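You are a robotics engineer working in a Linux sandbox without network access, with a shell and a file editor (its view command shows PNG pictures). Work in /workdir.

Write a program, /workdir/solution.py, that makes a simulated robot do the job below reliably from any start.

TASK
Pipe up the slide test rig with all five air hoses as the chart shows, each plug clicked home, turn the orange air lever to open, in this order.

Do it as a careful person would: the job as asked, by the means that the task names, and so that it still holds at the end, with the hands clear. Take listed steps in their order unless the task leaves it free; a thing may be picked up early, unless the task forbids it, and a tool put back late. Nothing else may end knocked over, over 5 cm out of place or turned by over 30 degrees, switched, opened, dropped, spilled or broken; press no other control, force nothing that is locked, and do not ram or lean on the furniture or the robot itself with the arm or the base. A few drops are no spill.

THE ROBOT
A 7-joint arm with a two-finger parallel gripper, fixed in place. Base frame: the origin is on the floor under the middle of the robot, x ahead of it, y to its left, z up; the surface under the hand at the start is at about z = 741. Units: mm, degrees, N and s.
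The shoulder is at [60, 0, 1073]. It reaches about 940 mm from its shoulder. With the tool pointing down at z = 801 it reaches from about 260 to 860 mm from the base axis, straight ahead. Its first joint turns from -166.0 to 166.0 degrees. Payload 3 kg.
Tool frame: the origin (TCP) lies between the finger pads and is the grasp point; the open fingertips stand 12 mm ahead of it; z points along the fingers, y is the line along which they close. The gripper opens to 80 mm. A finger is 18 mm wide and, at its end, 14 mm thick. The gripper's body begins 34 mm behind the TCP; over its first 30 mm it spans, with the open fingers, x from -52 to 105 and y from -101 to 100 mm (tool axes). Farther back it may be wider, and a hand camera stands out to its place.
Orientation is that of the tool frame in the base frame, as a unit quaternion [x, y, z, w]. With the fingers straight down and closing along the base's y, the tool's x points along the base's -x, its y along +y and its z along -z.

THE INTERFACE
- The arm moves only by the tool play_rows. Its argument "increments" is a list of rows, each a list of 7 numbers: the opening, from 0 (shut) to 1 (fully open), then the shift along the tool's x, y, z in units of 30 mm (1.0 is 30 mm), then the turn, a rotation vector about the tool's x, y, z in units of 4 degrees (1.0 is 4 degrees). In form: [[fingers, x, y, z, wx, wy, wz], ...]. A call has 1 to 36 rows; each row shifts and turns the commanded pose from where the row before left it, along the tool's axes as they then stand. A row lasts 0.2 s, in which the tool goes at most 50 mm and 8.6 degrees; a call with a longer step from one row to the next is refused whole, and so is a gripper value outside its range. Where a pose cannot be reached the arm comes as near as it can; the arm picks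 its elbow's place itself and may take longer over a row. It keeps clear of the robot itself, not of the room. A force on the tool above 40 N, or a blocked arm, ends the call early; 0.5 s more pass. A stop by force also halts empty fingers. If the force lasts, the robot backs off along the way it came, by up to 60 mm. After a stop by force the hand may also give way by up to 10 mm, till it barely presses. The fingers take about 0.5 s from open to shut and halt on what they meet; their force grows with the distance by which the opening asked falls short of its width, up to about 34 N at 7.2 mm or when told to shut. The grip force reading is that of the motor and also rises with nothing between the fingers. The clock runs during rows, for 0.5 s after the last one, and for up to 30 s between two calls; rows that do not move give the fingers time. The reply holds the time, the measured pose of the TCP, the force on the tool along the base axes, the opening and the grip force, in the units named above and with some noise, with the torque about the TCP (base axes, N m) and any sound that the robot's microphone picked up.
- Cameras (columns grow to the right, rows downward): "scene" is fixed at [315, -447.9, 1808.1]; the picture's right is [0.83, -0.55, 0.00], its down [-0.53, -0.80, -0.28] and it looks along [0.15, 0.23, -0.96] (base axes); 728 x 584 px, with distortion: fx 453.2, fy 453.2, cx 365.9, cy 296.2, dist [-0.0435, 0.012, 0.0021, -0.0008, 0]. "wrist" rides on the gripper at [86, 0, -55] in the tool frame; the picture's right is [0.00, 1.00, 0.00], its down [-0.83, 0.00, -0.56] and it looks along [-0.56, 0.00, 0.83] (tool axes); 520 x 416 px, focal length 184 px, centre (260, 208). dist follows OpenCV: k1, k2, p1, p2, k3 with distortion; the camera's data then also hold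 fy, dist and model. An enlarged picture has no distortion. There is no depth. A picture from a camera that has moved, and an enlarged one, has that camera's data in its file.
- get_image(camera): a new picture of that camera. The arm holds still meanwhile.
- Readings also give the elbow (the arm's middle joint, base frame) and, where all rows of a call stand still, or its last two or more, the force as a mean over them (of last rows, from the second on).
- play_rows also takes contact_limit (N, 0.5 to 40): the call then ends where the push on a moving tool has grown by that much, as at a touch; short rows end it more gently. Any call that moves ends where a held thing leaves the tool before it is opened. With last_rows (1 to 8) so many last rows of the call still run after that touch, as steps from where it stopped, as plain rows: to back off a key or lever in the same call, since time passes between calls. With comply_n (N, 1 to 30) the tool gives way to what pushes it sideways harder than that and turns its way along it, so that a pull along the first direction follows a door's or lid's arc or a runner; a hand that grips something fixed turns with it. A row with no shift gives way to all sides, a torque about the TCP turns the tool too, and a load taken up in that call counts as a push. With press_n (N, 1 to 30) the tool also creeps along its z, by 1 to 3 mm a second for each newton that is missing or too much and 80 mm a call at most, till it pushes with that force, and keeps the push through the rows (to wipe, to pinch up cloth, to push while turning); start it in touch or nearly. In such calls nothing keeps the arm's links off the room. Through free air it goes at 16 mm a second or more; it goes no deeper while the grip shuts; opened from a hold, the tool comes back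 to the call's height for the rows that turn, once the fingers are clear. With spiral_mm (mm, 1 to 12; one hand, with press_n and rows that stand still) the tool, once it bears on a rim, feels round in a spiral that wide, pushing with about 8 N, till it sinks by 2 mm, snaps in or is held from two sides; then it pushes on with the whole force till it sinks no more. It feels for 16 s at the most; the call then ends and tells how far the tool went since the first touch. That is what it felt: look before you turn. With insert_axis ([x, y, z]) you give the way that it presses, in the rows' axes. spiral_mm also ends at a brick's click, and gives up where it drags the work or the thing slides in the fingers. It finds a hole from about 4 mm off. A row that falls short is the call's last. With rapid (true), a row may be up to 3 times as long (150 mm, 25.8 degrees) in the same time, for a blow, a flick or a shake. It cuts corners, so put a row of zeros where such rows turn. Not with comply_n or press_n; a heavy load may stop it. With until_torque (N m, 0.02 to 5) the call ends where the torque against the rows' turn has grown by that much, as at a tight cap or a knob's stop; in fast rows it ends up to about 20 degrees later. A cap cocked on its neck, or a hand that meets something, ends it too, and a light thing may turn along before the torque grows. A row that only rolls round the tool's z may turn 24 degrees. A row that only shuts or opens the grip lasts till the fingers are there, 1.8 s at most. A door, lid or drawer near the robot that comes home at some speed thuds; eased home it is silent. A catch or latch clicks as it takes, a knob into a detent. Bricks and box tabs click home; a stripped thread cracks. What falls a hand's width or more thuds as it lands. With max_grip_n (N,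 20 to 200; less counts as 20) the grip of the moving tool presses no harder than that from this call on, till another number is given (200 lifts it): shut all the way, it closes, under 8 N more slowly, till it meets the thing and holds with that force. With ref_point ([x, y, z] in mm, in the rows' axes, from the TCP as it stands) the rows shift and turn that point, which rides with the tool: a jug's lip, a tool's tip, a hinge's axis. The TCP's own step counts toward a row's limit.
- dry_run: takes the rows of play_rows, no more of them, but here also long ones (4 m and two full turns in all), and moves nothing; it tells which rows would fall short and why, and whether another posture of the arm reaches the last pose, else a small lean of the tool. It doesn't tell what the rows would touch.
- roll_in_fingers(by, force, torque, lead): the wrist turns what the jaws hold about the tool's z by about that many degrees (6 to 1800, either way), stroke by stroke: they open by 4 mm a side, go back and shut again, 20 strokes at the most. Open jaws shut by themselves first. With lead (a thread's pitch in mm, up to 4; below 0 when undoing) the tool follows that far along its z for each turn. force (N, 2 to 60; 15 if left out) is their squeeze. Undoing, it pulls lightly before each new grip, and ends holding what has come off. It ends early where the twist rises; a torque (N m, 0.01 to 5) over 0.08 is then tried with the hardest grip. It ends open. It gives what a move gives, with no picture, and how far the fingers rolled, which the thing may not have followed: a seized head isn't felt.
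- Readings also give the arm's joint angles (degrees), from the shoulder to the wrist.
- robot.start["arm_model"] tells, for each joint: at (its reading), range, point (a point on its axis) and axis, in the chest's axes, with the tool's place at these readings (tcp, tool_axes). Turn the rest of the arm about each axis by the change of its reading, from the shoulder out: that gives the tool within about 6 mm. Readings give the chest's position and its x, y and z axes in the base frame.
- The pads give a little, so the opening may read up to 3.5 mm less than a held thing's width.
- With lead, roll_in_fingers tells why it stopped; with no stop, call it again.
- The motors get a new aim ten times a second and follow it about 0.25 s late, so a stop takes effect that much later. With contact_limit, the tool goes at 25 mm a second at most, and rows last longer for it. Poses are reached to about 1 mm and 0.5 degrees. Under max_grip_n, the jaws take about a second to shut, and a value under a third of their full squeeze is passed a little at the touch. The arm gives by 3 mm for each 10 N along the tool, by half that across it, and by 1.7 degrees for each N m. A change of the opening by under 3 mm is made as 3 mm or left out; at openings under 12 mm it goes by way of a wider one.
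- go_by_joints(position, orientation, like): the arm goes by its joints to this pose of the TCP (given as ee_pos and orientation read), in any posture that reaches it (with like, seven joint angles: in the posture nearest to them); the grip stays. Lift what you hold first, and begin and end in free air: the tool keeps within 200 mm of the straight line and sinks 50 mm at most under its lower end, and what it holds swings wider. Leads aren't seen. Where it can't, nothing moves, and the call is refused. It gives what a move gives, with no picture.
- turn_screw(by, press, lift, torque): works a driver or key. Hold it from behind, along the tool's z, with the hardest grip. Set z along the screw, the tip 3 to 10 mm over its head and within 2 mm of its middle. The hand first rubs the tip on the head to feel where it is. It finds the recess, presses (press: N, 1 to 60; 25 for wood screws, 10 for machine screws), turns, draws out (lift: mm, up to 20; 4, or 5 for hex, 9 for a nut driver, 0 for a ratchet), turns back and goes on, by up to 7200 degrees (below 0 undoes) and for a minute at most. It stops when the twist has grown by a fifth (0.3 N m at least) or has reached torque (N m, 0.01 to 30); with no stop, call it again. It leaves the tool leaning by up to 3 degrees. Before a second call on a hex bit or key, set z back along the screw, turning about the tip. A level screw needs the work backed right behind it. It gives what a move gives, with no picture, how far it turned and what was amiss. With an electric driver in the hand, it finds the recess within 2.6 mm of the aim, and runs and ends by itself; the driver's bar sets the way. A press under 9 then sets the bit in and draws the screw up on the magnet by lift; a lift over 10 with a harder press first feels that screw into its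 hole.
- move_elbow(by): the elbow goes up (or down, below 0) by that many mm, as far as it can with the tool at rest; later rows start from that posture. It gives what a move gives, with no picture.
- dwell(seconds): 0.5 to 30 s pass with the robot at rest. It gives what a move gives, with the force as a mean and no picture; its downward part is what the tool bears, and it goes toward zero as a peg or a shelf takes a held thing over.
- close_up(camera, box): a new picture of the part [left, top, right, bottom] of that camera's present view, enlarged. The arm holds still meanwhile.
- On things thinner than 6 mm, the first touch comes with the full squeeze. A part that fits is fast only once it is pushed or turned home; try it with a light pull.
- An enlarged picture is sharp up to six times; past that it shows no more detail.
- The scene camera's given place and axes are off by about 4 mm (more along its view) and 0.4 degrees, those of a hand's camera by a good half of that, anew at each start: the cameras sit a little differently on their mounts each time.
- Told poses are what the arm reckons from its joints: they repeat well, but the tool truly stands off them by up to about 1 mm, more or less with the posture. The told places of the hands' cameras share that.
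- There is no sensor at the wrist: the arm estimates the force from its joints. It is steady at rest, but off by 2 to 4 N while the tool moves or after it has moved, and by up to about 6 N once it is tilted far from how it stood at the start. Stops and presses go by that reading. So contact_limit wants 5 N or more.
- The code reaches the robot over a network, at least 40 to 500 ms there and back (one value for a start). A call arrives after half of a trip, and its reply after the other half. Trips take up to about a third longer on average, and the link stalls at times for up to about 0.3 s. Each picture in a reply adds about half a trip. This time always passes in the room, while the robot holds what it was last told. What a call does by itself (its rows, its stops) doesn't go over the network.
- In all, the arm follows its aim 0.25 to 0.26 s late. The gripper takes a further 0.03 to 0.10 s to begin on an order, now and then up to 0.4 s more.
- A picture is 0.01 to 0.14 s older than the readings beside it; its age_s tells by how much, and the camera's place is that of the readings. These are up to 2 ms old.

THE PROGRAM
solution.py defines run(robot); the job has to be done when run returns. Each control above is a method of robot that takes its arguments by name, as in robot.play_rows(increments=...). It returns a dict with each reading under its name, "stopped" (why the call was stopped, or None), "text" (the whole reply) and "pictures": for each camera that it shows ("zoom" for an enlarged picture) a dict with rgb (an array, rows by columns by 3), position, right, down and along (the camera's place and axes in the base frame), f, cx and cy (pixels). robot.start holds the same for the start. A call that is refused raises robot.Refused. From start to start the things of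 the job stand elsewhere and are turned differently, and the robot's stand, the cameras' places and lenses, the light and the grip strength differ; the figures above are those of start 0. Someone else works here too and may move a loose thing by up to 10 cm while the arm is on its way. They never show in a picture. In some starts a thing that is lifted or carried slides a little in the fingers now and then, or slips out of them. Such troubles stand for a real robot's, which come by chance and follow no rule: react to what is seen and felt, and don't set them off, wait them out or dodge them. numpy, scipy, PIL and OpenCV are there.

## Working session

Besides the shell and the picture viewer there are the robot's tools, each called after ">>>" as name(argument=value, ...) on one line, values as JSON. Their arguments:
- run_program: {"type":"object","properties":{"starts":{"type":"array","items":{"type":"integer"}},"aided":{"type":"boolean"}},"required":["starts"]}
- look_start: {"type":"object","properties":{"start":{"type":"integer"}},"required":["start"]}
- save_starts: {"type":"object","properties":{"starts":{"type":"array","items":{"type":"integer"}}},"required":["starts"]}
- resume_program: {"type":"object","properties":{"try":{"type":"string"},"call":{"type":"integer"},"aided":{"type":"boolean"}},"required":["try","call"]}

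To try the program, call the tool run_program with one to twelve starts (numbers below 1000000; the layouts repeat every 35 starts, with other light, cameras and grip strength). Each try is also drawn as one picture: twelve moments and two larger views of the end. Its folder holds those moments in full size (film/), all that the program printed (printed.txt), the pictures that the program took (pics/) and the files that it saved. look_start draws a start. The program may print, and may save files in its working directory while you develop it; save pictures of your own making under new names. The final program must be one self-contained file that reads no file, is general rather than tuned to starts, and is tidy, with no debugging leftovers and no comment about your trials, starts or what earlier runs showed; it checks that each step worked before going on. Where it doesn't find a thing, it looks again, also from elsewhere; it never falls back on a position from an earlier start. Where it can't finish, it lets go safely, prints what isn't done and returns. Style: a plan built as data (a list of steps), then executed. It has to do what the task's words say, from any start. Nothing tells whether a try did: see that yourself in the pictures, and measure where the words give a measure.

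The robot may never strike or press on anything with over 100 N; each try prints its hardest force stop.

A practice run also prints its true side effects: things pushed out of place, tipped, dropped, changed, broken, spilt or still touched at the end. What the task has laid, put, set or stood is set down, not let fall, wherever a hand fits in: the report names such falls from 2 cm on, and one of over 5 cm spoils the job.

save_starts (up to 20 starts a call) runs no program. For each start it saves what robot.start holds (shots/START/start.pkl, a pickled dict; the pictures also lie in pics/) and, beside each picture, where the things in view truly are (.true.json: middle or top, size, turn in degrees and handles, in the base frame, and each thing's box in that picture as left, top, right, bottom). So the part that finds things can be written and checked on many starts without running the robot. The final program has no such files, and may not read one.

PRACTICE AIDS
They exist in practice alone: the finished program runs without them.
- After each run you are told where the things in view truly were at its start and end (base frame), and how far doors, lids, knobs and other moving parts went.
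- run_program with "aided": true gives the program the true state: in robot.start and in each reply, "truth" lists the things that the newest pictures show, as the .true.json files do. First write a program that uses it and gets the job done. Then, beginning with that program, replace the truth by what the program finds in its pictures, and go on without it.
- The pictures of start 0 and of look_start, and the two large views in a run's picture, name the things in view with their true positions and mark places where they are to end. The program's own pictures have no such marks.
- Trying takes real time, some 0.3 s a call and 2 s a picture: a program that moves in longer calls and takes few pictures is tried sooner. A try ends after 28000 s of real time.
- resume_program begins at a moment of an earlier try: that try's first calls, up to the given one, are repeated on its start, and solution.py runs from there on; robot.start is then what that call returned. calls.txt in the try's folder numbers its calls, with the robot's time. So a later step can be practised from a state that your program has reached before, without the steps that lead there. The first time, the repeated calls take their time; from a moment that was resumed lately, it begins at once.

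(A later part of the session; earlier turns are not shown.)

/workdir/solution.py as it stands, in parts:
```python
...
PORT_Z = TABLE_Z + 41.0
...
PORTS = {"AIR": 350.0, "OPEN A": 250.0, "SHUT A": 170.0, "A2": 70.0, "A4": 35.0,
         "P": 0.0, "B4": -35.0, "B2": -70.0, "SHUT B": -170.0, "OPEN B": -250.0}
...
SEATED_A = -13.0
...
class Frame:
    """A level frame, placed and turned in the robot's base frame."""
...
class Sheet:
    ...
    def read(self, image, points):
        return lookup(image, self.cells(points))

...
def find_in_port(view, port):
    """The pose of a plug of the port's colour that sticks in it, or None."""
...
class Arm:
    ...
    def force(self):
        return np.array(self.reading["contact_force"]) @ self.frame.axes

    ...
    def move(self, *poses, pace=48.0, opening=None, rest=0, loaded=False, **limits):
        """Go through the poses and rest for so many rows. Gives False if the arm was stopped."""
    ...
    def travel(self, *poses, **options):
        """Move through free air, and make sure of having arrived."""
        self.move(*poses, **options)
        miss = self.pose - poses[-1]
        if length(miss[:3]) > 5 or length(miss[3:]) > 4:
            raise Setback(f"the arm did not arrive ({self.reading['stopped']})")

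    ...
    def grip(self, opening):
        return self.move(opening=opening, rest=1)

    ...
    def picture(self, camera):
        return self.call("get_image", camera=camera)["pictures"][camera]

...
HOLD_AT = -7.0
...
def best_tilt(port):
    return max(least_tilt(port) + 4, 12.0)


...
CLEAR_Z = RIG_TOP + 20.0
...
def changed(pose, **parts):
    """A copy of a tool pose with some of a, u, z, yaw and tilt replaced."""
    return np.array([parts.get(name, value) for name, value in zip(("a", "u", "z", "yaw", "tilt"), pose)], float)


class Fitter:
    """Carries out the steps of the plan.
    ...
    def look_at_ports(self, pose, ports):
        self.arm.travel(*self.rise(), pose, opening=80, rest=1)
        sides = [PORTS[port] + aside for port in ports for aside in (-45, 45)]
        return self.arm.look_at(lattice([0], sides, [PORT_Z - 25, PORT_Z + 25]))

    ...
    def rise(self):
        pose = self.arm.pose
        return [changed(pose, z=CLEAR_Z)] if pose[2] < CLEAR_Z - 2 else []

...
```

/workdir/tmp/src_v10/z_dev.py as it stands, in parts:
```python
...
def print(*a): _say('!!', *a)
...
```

View /workdir/tmp/end_5015.png

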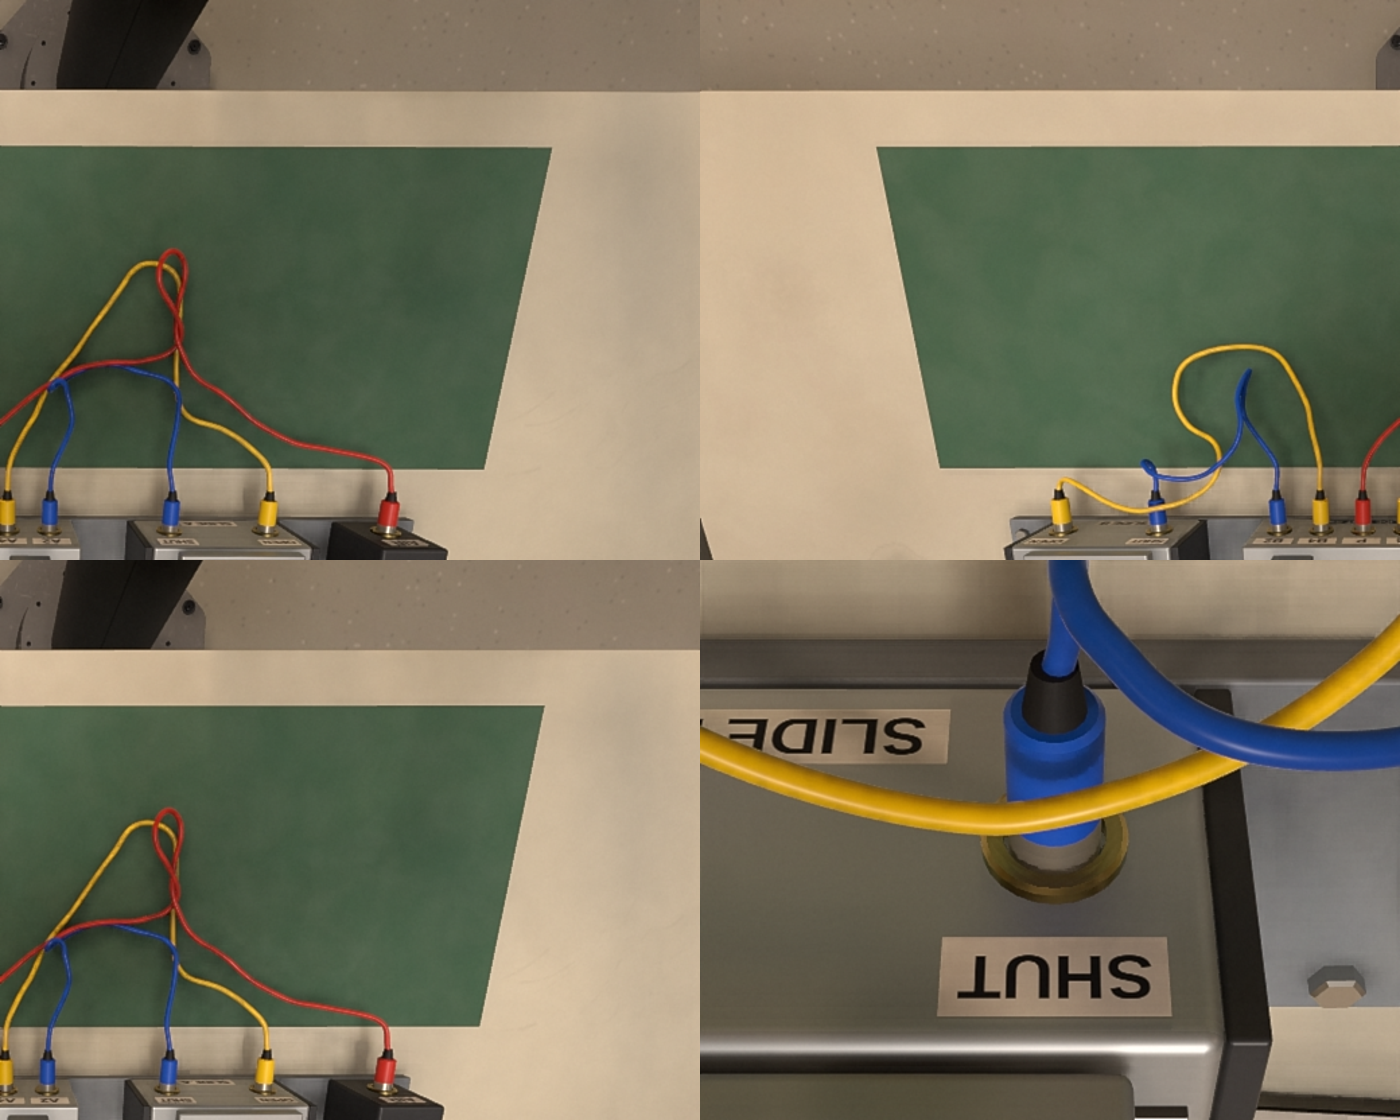

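View /workdir/tmp/end_5020.png

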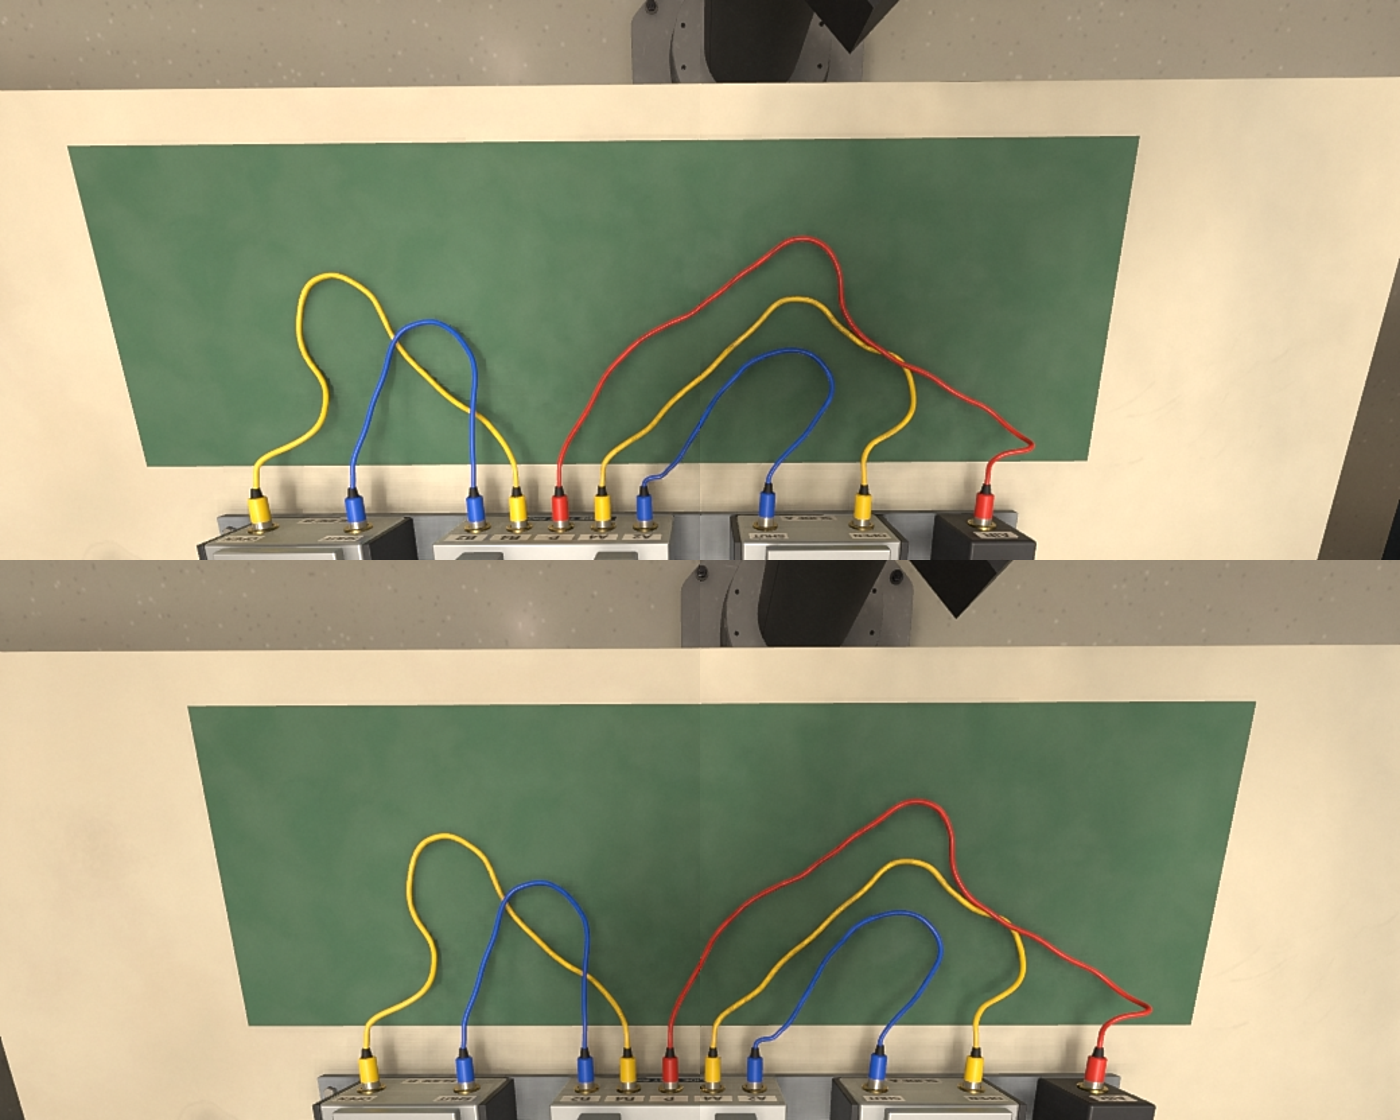

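```bash
cd /workdir && sed -n 685,800p solution.py; sed -n 1152,1235p solution.py; cat tmp/mk.sh
```

```text
class Arm:
    """Moves the tool and takes pictures, in the rig's frame."""

    def __init__(self, robot):
        self.robot = robot
        self.joints = Joints(robot.start)
        self.frame, self.mount = Frame(), np.zeros(6)
        self.reading = robot.start
        self.opening = robot.start["grip_width"]
        self.aim = np.zeros(5)
        self.sounds = ""

    def call(self, control, **arguments):
        try:
            reply = getattr(self.robot, control)(**arguments)
        except self.robot.Refused as refusal:
            raise Setback(f"{control} was refused: {refusal}") from refusal
        self.sounds += "".join(line for line in reply["text"].splitlines() if line.startswith("heard"))
        if "ee_pos" in reply:
            self.reading = reply
        return reply

    def heard(self, sound):
        """How often this sound came since the last time of asking."""
        count = self.sounds.count(sound)
        self.sounds = self.sounds.replace(sound, "")
        return count

    @property
    def width(self):
        return self.reading["grip_width"]

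    @property
    def force(self):
        return np.array(self.reading["contact_force"]) @ self.frame.axes

    @property
    def pose(self):
        axes = self.frame.axes.T @ Rotation.from_quat(self.reading["orientation"]).as_matrix()
        yaw = self.aim[3] + wrap(bearing(-axes[:, 0]) - self.aim[3])
        return np.r_[self.frame.from_base(self.reading["ee_pos"]), yaw, -np.degrees(np.arcsin(axes[2, 0]))]

    def in_base(self, pose):
        return self.frame.to_base(pose[:3]), self.frame.axes @ tool_axes(*pose[3:])

    def posture(self, pose):
        return self.joints.solve(self.frame.to_base(pose[:3]), pose[3] + self.frame.yaw, pose[4])

    def rows(self, poses, pace, loaded=False):
        """Rows through the poses, at `pace` mm a row (one number, or one for each pose).

        With `loaded` they go on from the last aim, which a load keeps the tool away from.
        """
        if loaded:
            before, (place, axes) = self.aim, self.in_base(self.aim)
        else:
            before, place = self.pose, np.array(self.reading["ee_pos"])
            axes = Rotation.from_quat(self.reading["orientation"]).as_matrix()
        rows = []
        for pose, step in zip(np.array(poses, float), np.broadcast_to(pace, len(poses))):
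            change = pose - before
            count = int(np.ceil(max(length(change[:3]) / step, length(change[3:]) / 8, 1)))
            for index in range(1, count + 1):
                next_place, next_axes = self.in_base(before + change * index / count)
                turn = Rotation.from_matrix(axes.T @ next_axes).as_rotvec(degrees=True)
                shift = axes.T @ (next_place - place)
                rows.append([self.opening / 80, *(shift / 30).tolist(), *(turn / 4).tolist()])
                place, axes = next_place, next_axes
            before = pose
        return rows

    def can_follow(self, *poses):
        return "fall short" not in self.call("dry_run", increments=self.rows(poses, 60)[:36])["text"]

    def move(self, *poses, pace=48.0, opening=None, rest=0, loaded=False, **limits):
        """Go through the poses and rest for so many rows. Gives False if the arm was stopped."""
        self.opening = self.opening if opening is None else float(opening)
        rows = self.rows(poses, pace, loaded) + [[self.opening / 80] + [0] * 6] * rest
        self.aim = np.array(poses[-1], float) if poses else self.aim
        for first in range(0, len(rows), 36):
            if self.call("play_rows", increments=rows[first:first + 36], **limits)["stopped"]:
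                self.aim = self.pose
                return False
        return True

    def travel(self, *poses, **options):
        """Move through free air, and make sure of having arrived."""
        self.move(*poses, **options)
        miss = self.pose - poses[-1]
        if length(miss[:3]) > 5 or length(miss[3:]) > 4:
            raise Setback(f"the arm did not arrive ({self.reading['stopped']})")

    def swing(self, pose):
        """Go to a pose high above the bench by the joints, ending with the elbow up."""
        place, axes = self.in_base(pose)
        like = self.posture(pose)
        posture = {} if like is None else {"like": like.tolist()}
        self.call("go_by_joints", position=place.tolist(),
                  orientation=Rotation.from_matrix(axes).as_quat().tolist(), **posture)
        self.aim = np.array(pose, float)

    def rock(self):
        """Lean the tool 64 degrees to one side, then to the other, and come back."""
        leans = [2] * 8 + [0] * 2 + [-2] * 16 + [0] * 2 + [2] * 8
        self.call("play_rows", increments=[[self.opening / 80, 0, 0, 0, lean, 0, 0] for lean in leans])

    def grip(self, opening):
        return self.move(opening=opening, rest=1)

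    def view(self, picture):
        return View(picture, self.frame, self.mount)

    def picture(self, camera):
        return self.call("get_image", camera=camera)["pictures"][camera]

    def zoom(self, box):
class Fitter:
    """Carries out the steps of the plan.

    Each step takes the number of the attempt, makes one move, and gives True once it is seen to be done.
    """

    def __init__(self, robot):
        self.arm = Arm(robot)
        self.scene = None
        self.plugged = {}       # the poses of the plugs that stick in ports
        self.home = set()       # the ports in which a plug has clicked home
        self.joined = []        # the pairs of ports that are seen to be joined by one hose
        self.failed_at = []     # the places where a grasp came to nothing
        self.unclear = set()    # the ports at which a held plug could not be made out
        self.way_back = []      # the poses that bring what is held back to where it lay
        self.troubles = 0       # the number of setbacks in a row
        self.moves = 0          # the number of moves begun since a plug last clicked home

    def perform(self, action, *details):
        for attempt in range(ATTEMPTS[action]):
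            try:
                done = getattr(self, action)(attempt, *details)
                self.troubles = 0
                if done:
                    return True
            except Setback as setback:
                self.troubles += 1
                print(f"{action} {' '.join(details)}: {setback}")
            self.scene = None
            try:
                self.let_go()
            except Setback as setback:
                print(f"letting go: {setback}")
        return False

    # Finding the rig.

    def find_rig(self, attempt):
        arm = self.arm
        pictures = itertools.chain([] if attempt else arm.robot.start["pictures"].values(), self.look_around(attempt))
        frame = next(filter(None, (find_mat(View(picture, Frame())) for picture in pictures)), None)
        if frame is None:
            raise Setback("the mat in front of the rig is not to be seen")
        arm.frame, arm.mount = frame, np.zeros(6)
        arm.swing(changed(SURVEY_POSE, u=SURVEY_POSE[1] + 25 * attempt, z=SURVEY_POSE[2] + 40))
        arm.frame = find_mat(View(arm.picture("wrist"), Frame())) or frame
        self.find_ports()
        return self.measure_ports()

    def look_around(self, attempt):
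        arm = self.arm
        arm.frame = Frame()
        for azimuth in np.roll([0, -50, 50], attempt):
            arm.swing(np.r_[400 * unit(azimuth), TABLE_Z + 450, azimuth, -15])
            yield from (arm.picture(camera) for camera in ("wrist", "scene"))

    def look_at_ports(self, pose, ports):
        self.arm.travel(*self.rise(), pose, opening=80, rest=1)
        sides = [PORTS[port] + aside for port in ports for aside in (-45, 45)]
        return self.arm.look_at(lattice([0], sides, [PORT_Z - 25, PORT_Z + 25]))

    def find_ports(self):
        """Correct the rig's frame by the valve block's ports, from a safe distance."""
        shift = find_port_row(self.look_at_ports(np.array([-170, 0, CLEAR_Z + 50, 0, 14]), VALVE_PORTS))
        if shift is None:
            raise Setback("the valve block's ports are not to be seen")
        self.arm.frame = self.arm.frame.moved(*shift, 0.0)

    def measure_ports(self):
        """Fit the rig's place and the hand camera's mount to the ports, seen from several sides."""
        arm = self.arm
        sightings = []
        for (a, u, z, yaw), ports in PORT_VIEWS:
            view = self.look_at_ports(np.array([a, u, z, yaw, 14]), ports)
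            bores = {port: find_bore(view, port, 6) for port in ports}
            sightings += [(view.picture, port, view.project(bore)) for port, bore in bores.items() if bore is not None]
            if len(sightings) > 10:
                arm.frame, arm.mount, misfit = adjust(arm.frame, arm.mount, sightings)
        if len(sightings) < 14 or misfit > 2.0:
            raise Setback("the ports could not be measured")
        return True

    # Looking at the table.

#!/bin/bash
cd /workdir
if [ "$1" = clean ]; then cat src/[a-y]_*.py > solution.py; else cat src/[a-z]_*.py > solution.py; fi
python3 -c "import ast;ast.parse(open('solution.py').read())" && wc -l solution.py
```

```bash
cd /workdir && cp tmp/final_v10.py solution.py && cat >> solution.py <<'E'


def run(robot):
    fitter = Fitter(robot)
    arm = fitter.arm
    x, y = robot.start["ee_pos"][:2]
    if y > 0:
        arm.frame, ports = Frame(615.2, 318.2, 45.0), ["SHUT A", "OPEN A"]
    else:
        arm.frame, ports = Frame(610.0, -210.0, 0.0), ["OPEN B", "OPEN A"]
    arm.aim = arm.pose
    for port in ports:
        view = fitter.look_at_ports(np.array([-55, np.clip(PORTS[port], -200, 300), CLEAR_Z, 0, 14]), [port])
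        print(port, "seen at", find_in_port(view, port))
        pose = np.array([SEATED_A + HOLD_AT, PORTS[port], PORT_Z + 7, 0, best_tilt(port)])
        arm.travel(changed(pose, a=-80, z=CLEAR_Z), changed(pose, z=CLEAR_Z), changed(pose, z=pose[2] + 25), opening=22)
        arm.move(pose, pace=5, contact_limit=6)
        arm.grip(0)
        arm.move(rest=3)
        base, f0 = arm.pose, arm.force[0]
        print(" width", arm.width, "force", arm.force.round(1))
        arm.aim = base
        for k in range(1, 11):
            arm.move(changed(base, a=base[0] - k), pace=1, loaded=True, rest=3)
            print(f" asked {k} went {base[0]-arm.pose[0]:.1f} pull {arm.force[0]-f0:.1f} {arm.sounds}")
            arm.sounds = ""
        arm.grip(22)
        arm.move(*fitter.rise())
E
python3 -c "import ast;ast.parse(open('solution.py').read())"
```

```text
(no output)
```

>>> resume_program(try="053_start5020", call=490)

```text
start 5020: the program crashed; ended at 755 s after 1 calls; force stops 0; side effects: none; picture: runs/054_start5020/film.png
truly, at the start (base frame, mm): red air hose middle [446.0, 185.0, 744.0]; red hose plug middle [528.0, 27.0, 748.0], turned -145.0 degrees; red hose plug middle [564.0, 52.0, 748.0], turned -145.0 degrees; yellow air hose middle [368.0, 391.0, 744.0]; yellow hose plug middle [446.0, 319.0, 748.0], turned -164.0 degrees; yellow hose plug middle [489.0, 331.0, 748.0], turned -164.0 degrees; blue air hose middle [326.0, 505.0, 745.0]; blue hose plug middle [375.0, 414.0, 748.0], turned -140.0 degrees; blue hose plug middle [408.0, 442.0, 748.0], turned -140.0 degrees; yellow air hose middle [617.0, 68.0, 744.0]; yellow hose plug middle [527.0, 176.0, 748.0], turned 13.0 degrees; yellow hose plug middle [570.0, 186.0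, 748.0], turned 13.0 degrees; blue air hose middle [719.0, 100.0, 745.0]; blue hose plug middle [629.0, 150.0, 748.0], turned 49.0 degrees; blue hose plug middle [658.0, 183.0, 748.0], turned 49.0 degrees; orange air lever middle [412.0, 558.0, 836.0], turned to 0.0 degrees (shut 0.0, open 90.0)
truly, at the end (base frame, mm): red air hose middle [381.0, 362.0, 756.0]; red hose plug middle [606.0, 309.0, 782.0], turned -45.0 degrees; red hose plug middle [358.0, 556.0, 782.0], turned -46.0 degrees; yellow air hose middle [404.0, 367.0, 757.0]; yellow hose plug middle [581.0, 333.0, 782.0], turned -46.0 degrees; yellow hose plug middle [429.0, 486.0, 782.0], turned -46.0 degrees; blue air hose middle [435.0, 367.0, 762.0]; blue hose plug middle [556.0, 358.0, 782.0], turned -45.0 degrees; blue hose plug middle [484.0, 428.0, 782.0], turned -48.0 degrees; yellow air hose middle [642.0, 121.0, 756.0]; yellow hose plug middle [631.0, 284.0, 782.0], turned -45.0 degrees; yellow hose plug middle [783.0, 132.0, 782.0], turned -45.0 degrees; blue air hose middle [618.0, 161.0, 764.0]; blue hose plug middle [655.0, 259.0, 782.0], turned -46.0 degrees; blue hose plug middle [726.0, 189.0, 782.0], turned -45.0 degrees; orange air lever middle [360.0, 558.0, 836.0], turned to 90.0 degrees (shut 0.0, open 90.0)
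truly, parts that move: orange air lever turns from 0 (shut) to 90 (open) degrees: 0 at the start, 0 to 90 on the way, 90 at the end
Traceback (most recent call last):
  File "solution.py", line 1704, in run
    view = fitter.look_at_ports(np.array([-55, np.clip(PORTS[port], -200, 300), CLEAR_Z, 0, 14]), [port])
  File "solution.py", line 1211, in look_at_ports
    return self.arm.look_at(lattice([0], sides, [PORT_Z - 25, PORT_Z + 25]))
           ~~~~~~~~~~~~~~~~^^^^^^^^^^^^^^^^^^^^^^^^^^^^^^^^^^^^^^^^^^^^^^^^^
  File "solution.py", line 805, in look_at
    wrist = self.robot.start["pictures"]["wrist"]
            ~~~~~~~~~~~~~~~~~~~~~~~~~~~~^^^^^^^^^
KeyError: 'wrist'
```

>>> resume_program(try="053_start5015", call=348)

```text
start 5015: the program crashed; ended at 560 s after 1 calls; force stops 1, the hardest at 40 N; side effects: none; picture: runs/055_start5015/film.png
truly, at the start (base frame, mm): red air hose middle [364.0, -172.0, 744.0]; red hose plug middle [390.0, -348.0, 748.0], turned -164.0 degrees; red hose plug middle [433.0, -336.0, 748.0], turned -164.0 degrees; yellow air hose middle [422.0, -34.0, 744.0]; yellow hose plug middle [450.0, -169.0, 748.0], turned -159.0 degrees; yellow hose plug middle [491.0, -153.0, 748.0], turned -159.0 degrees; blue air hose middle [572.0, 79.0, 744.0]; blue hose plug middle [516.0, 1.0, 748.0], turned 142.0 degrees; blue hose plug middle [550.0, -26.0, 748.0], turned 142.0 degrees; yellow air hose middle [455.0, -364.0, 747.0]; yellow hose plug middle [475.0, -244.0, 748.0], turned 7.0 degrees; yellow hose plug middle [518.0, -239.0, 748.0], turned 7.0 degrees; blue air hose middle [576.0, -406.0, 744.0]; blue hose plug middle [525.0, -325.0, 748.0], turned 33.0 degrees; blue hose plug middle [561.0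, -302.0, 748.0], turned 33.0 degrees; orange air lever middle [636.0, 104.0, 836.0], turned to 0.0 degrees (shut 0.0, open 90.0)
truly, at the end (base frame, mm): red air hose middle [487.0, -42.0, 761.0]; red hose plug middle [597.0, -210.0, 782.0], turned -90.0 degrees; red hose plug middle [597.0, 140.0, 782.0], turned -90.0 degrees; yellow air hose middle [483.0, -69.0, 756.0]; yellow hose plug middle [597.0, -175.0, 782.0], turned -90.0 degrees; yellow air hose middle [529.0, -335.0, 769.0]; yellow hose plug middle [597.0, -245.0, 782.0], turned -90.0 degrees; yellow hose plug middle [595.0, -459.0, 782.0], turned -92.0 degrees; blue air hose middle [531.0, -322.0, 782.0]; blue hose plug middle [597.0, -380.0, 782.0], turned 94.0 degrees; blue hose plug middle [597.0, -281.0, 782.0], turned -88.0 degrees; orange air lever middle [600.0, 140.0, 836.0], turned to 90.0 degrees (shut 0.0, open 90.0); hose chart middle [872.0, -252.0, 873.0], turned -96.0 degrees
truly, parts that move: orange air lever turns from 0 (shut) to 90 (open) degrees: 0 at the start, 0 to 90 on the way, 90 at the end
Traceback (most recent call last):
  File "solution.py", line 1704, in run
    view = fitter.look_at_ports(np.array([-55, np.clip(PORTS[port], -200, 300), CLEAR_Z, 0, 14]), [port])
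  File "solution.py", line 1211, in look_at_ports
    return self.arm.look_at(lattice([0], sides, [PORT_Z - 25, PORT_Z + 25]))
           ~~~~~~~~~~~~~~~~^^^^^^^^^^^^^^^^^^^^^^^^^^^^^^^^^^^^^^^^^^^^^^^^^
  File "solution.py", line 805, in look_at
    wrist = self.robot.start["pictures"]["wrist"]
            ~~~~~~~~~~~~~~~~~~~~~~~~~~~~^^^^^^^^^
KeyError: 'wrist'
```

```bash
cd /workdir && python3 - <<'E'
s=open('solution.py').read()
s=s.replace('''    arm.aim = arm.pose
    for port in ports:''','''    arm.aim = arm.pose
    robot.start["pictures"]["wrist"] = arm.picture("wrist")
    for port in ports:''')
open('solution.py','w').write(s)
E
tail -30 solution.py | head -12
```

```text
    print("All five hoses are plugged in and the air lever is open.")


def run(robot):
    fitter = Fitter(robot)
    arm = fitter.arm
    x, y = robot.start["ee_pos"][:2]
    if y > 0:
        arm.frame, ports = Frame(615.2, 318.2, 45.0), ["SHUT A", "OPEN A"]
    else:
        arm.frame, ports = Frame(610.0, -210.0, 0.0), ["OPEN B", "OPEN A"]
    arm.aim = arm.pose
```

>>> resume_program(try="053_start5020", call=490)

```text
start 5020: the program ran to its end; ended at 798 s after 37 calls; force stops 0; side effects: none; picture: runs/056_start5020/film.png
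truly, at the start (base frame, mm): red air hose middle [446.0, 185.0, 744.0]; red hose plug middle [528.0, 27.0, 748.0], turned -145.0 degrees; red hose plug middle [564.0, 52.0, 748.0], turned -145.0 degrees; yellow air hose middle [368.0, 391.0, 744.0]; yellow hose plug middle [446.0, 319.0, 748.0], turned -164.0 degrees; yellow hose plug middle [489.0, 331.0, 748.0], turned -164.0 degrees; blue air hose middle [326.0, 505.0, 745.0]; blue hose plug middle [375.0, 414.0, 748.0], turned -140.0 degrees; blue hose plug middle [408.0, 442.0, 748.0], turned -140.0 degrees; yellow air hose middle [617.0, 68.0, 744.0]; yellow hose plug middle [527.0, 176.0, 748.0], turned 13.0 degrees; yellow hose plug middle [570.0, 186.0, 748.0], turned 13.0 degrees; blue air hose middle [719.0, 100.0, 745.0]; blue hose plug middle [629.0, 150.0, 748.0], turned 49.0 degrees; blue hose plug middle [658.0, 183.0, 748.0], turned 49.0 degrees; orange air lever middle [412.0, 558.0, 836.0], turned to 0.0 degrees (shut 0.0, open 90.0)
truly, at the end (base frame, mm): red air hose middle [381.0, 362.0, 756.0]; red hose plug middle [606.0, 309.0, 782.0], turned -45.0 degrees; red hose plug middle [358.0, 556.0, 782.0], turned -46.0 degrees; yellow air hose middle [404.0, 367.0, 757.0]; yellow hose plug middle [581.0, 333.0, 782.0], turned -46.0 degrees; yellow hose plug middle [429.0, 486.0, 782.0], turned -46.0 degrees; blue air hose middle [431.0, 367.0, 754.0]; blue hose plug middle [556.0, 358.0, 782.0], turned -45.0 degrees; blue hose plug middle [478.0, 423.0, 746.0], turned -54.0 degrees; yellow air hose middle [642.0, 121.0, 756.0]; yellow hose plug middle [631.0, 284.0, 782.0], turned -45.0 degrees; yellow hose plug middle [783.0, 132.0, 782.0], turned -45.0 degrees; blue air hose middle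 [618.0, 161.0, 764.0]; blue hose plug middle [655.0, 259.0, 782.0], turned -46.0 degrees; blue hose plug middle [726.0, 189.0, 782.0], turned -45.0 degrees; orange air lever middle [360.0, 558.0, 836.0], turned to 90.0 degrees (shut 0.0, open 90.0)
truly, parts that move: orange air lever turns from 0 (shut) to 90 (open) degrees: 0 at the start, 0 to 90 on the way, 90 at the end
SHUT A seen at None
 width 11.5 force [-2.2 -2.3 -1.9]
 asked 1 went 0.0 pull 4.6 
 asked 2 went 0.0 pull 7.5 
 asked 3 went 0.1 pull 10.1 
 asked 4 went 0.9 pull 10.5 
 asked 5 went 2.0 pull 10.5 
 asked 6 went 6.4 pull -0.1 heard: pop
 asked 7 went 6.9 pull 1.0 
 asked 8 went 7.7 pull 1.8 
 asked 9 went 8.9 pull 2.2 
 asked 10 went 9.9 pull 1.8 
OPEN A seen at [-1.35205730e+01  2.52689898e+02  7.82000000e+02 -1.44283972e-01
  0.00000000e+00]
 width 0.0 force [-0.4 -1.9 -1.5]
 asked 1 went 1.1 pull 0.1 
 asked 2 went 1.9 pull 1.0 
 asked 3 went 2.9 pull 0.1 
 asked 4 went 4.0 pull -0.1 
 asked 5 went 5.0 pull 0.7 
 asked 6 went 6.1 pull -0.0 
 asked 7 went 7.2 pull 0.0 
 asked 8 went 8.1 pull -0.1 
 asked 9 went 9.1 pull -0.1 
 asked 10 went 10.0 pull -0.1
```

>>> resume_program(try="053_start5015", call=348)

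```text
start 5015: the program ran to its end; ended at 609 s after 37 calls; force stops 0; side effects: none; picture: runs/057_start5015/film.png
truly, at the start (base frame, mm): red air hose middle [364.0, -172.0, 744.0]; red hose plug middle [390.0, -348.0, 748.0], turned -164.0 degrees; red hose plug middle [433.0, -336.0, 748.0], turned -164.0 degrees; yellow air hose middle [422.0, -34.0, 744.0]; yellow hose plug middle [450.0, -169.0, 748.0], turned -159.0 degrees; yellow hose plug middle [491.0, -153.0, 748.0], turned -159.0 degrees; blue air hose middle [572.0, 79.0, 744.0]; blue hose plug middle [516.0, 1.0, 748.0], turned 142.0 degrees; blue hose plug middle [550.0, -26.0, 748.0], turned 142.0 degrees; yellow air hose middle [455.0, -364.0, 747.0]; yellow hose plug middle [475.0, -244.0, 748.0], turned 7.0 degrees; yellow hose plug middle [518.0, -239.0, 748.0], turned 7.0 degrees; blue air hose middle [576.0, -406.0, 744.0]; blue hose plug middle [525.0, -325.0, 748.0], turned 33.0 degrees; blue hose plug middle [561.0, -302.0, 748.0], turned 33.0 degrees; orange air lever middle [636.0, 104.0, 836.0], turned to 0.0 degrees (shut 0.0, open 90.0)
truly, at the end (base frame, mm): red air hose middle [487.0, -42.0, 761.0]; red hose plug middle [597.0, -210.0, 782.0], turned -90.0 degrees; red hose plug middle [597.0, 140.0, 782.0], turned -90.0 degrees; yellow air hose middle [483.0, -69.0, 756.0]; yellow hose plug middle [597.0, -175.0, 782.0], turned -90.0 degrees; yellow hose plug middle [597.0, 40.0, 782.0], turned -90.0 degrees; blue air hose middle [512.0, -92.0, 766.0]; blue hose plug middle [596.0, -140.0, 783.0], turned 91.0 degrees; blue hose plug middle [597.0, -40.0, 782.0], turned -89.0 degrees; yellow air hose middle [524.0, -333.0, 766.0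]; yellow hose plug middle [597.0, -245.0, 782.0], turned -90.0 degrees; yellow hose plug middle [587.0, -443.0, 746.0], turned -84.0 degrees; blue air hose middle [531.0, -322.0, 782.0]; blue hose plug middle [597.0, -380.0, 782.0], turned 94.0 degrees; blue hose plug middle [597.0, -281.0, 782.0], turned -88.0 degrees; orange air lever middle [600.0, 140.0, 836.0], turned to 90.0 degrees (shut 0.0, open 90.0)
truly, parts that move: orange air lever turns from 0 (shut) to 90 (open) degrees: 0 at the start, 0 to 90 on the way, 90 at the end
OPEN B seen at [-1.14582719e+01 -2.49852430e+02  7.82000000e+02  7.69627815e-02
  0.00000000e+00]
 width 11.5 force [ 0.   0.  -1.2]
 asked 1 went 0.0 pull 1.9 
 asked 2 went 0.0 pull 4.3 
 asked 3 went 0.1 pull 5.9 
 asked 4 went 0.7 pull 8.6 
 asked 5 went 1.1 pull 9.7 
 asked 6 went 2.2 pull 10.4 
 asked 7 went 7.2 pull -1.4 heard: pop
 asked 8 went 7.4 pull -0.1 
 asked 9 went 8.8 pull 1.2 
 asked 10 went 9.4 pull 1.3 
OPEN A seen at [-1.00568668e+01  2.50459698e+02  7.82000000e+02 -9.60378915e-02
  0.00000000e+00]
 width 0.0 force [ 0.3 -1.1 -0.8]
 asked 1 went 0.9 pull 0.5 
 asked 2 went 2.1 pull -0.1 
 asked 3 went 3.4 pull 0.2 
 asked 4 went 4.3 pull 1.0 
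 asked 5 went 4.3 pull 1.1 
 asked 6 went 6.0 pull 1.6 
 asked 7 went 7.2 pull 0.0 
 asked 8 went 8.1 pull -0.1 
 asked 9 went 9.5 pull 0.1 
 asked 10 went 10.5 pull 0.5
```

```bash
cd /workdir && cp tmp/final_v10.py solution.py && cmp solution.py runs/053_start5012/solution.py && echo restored
```

```text
restored
```

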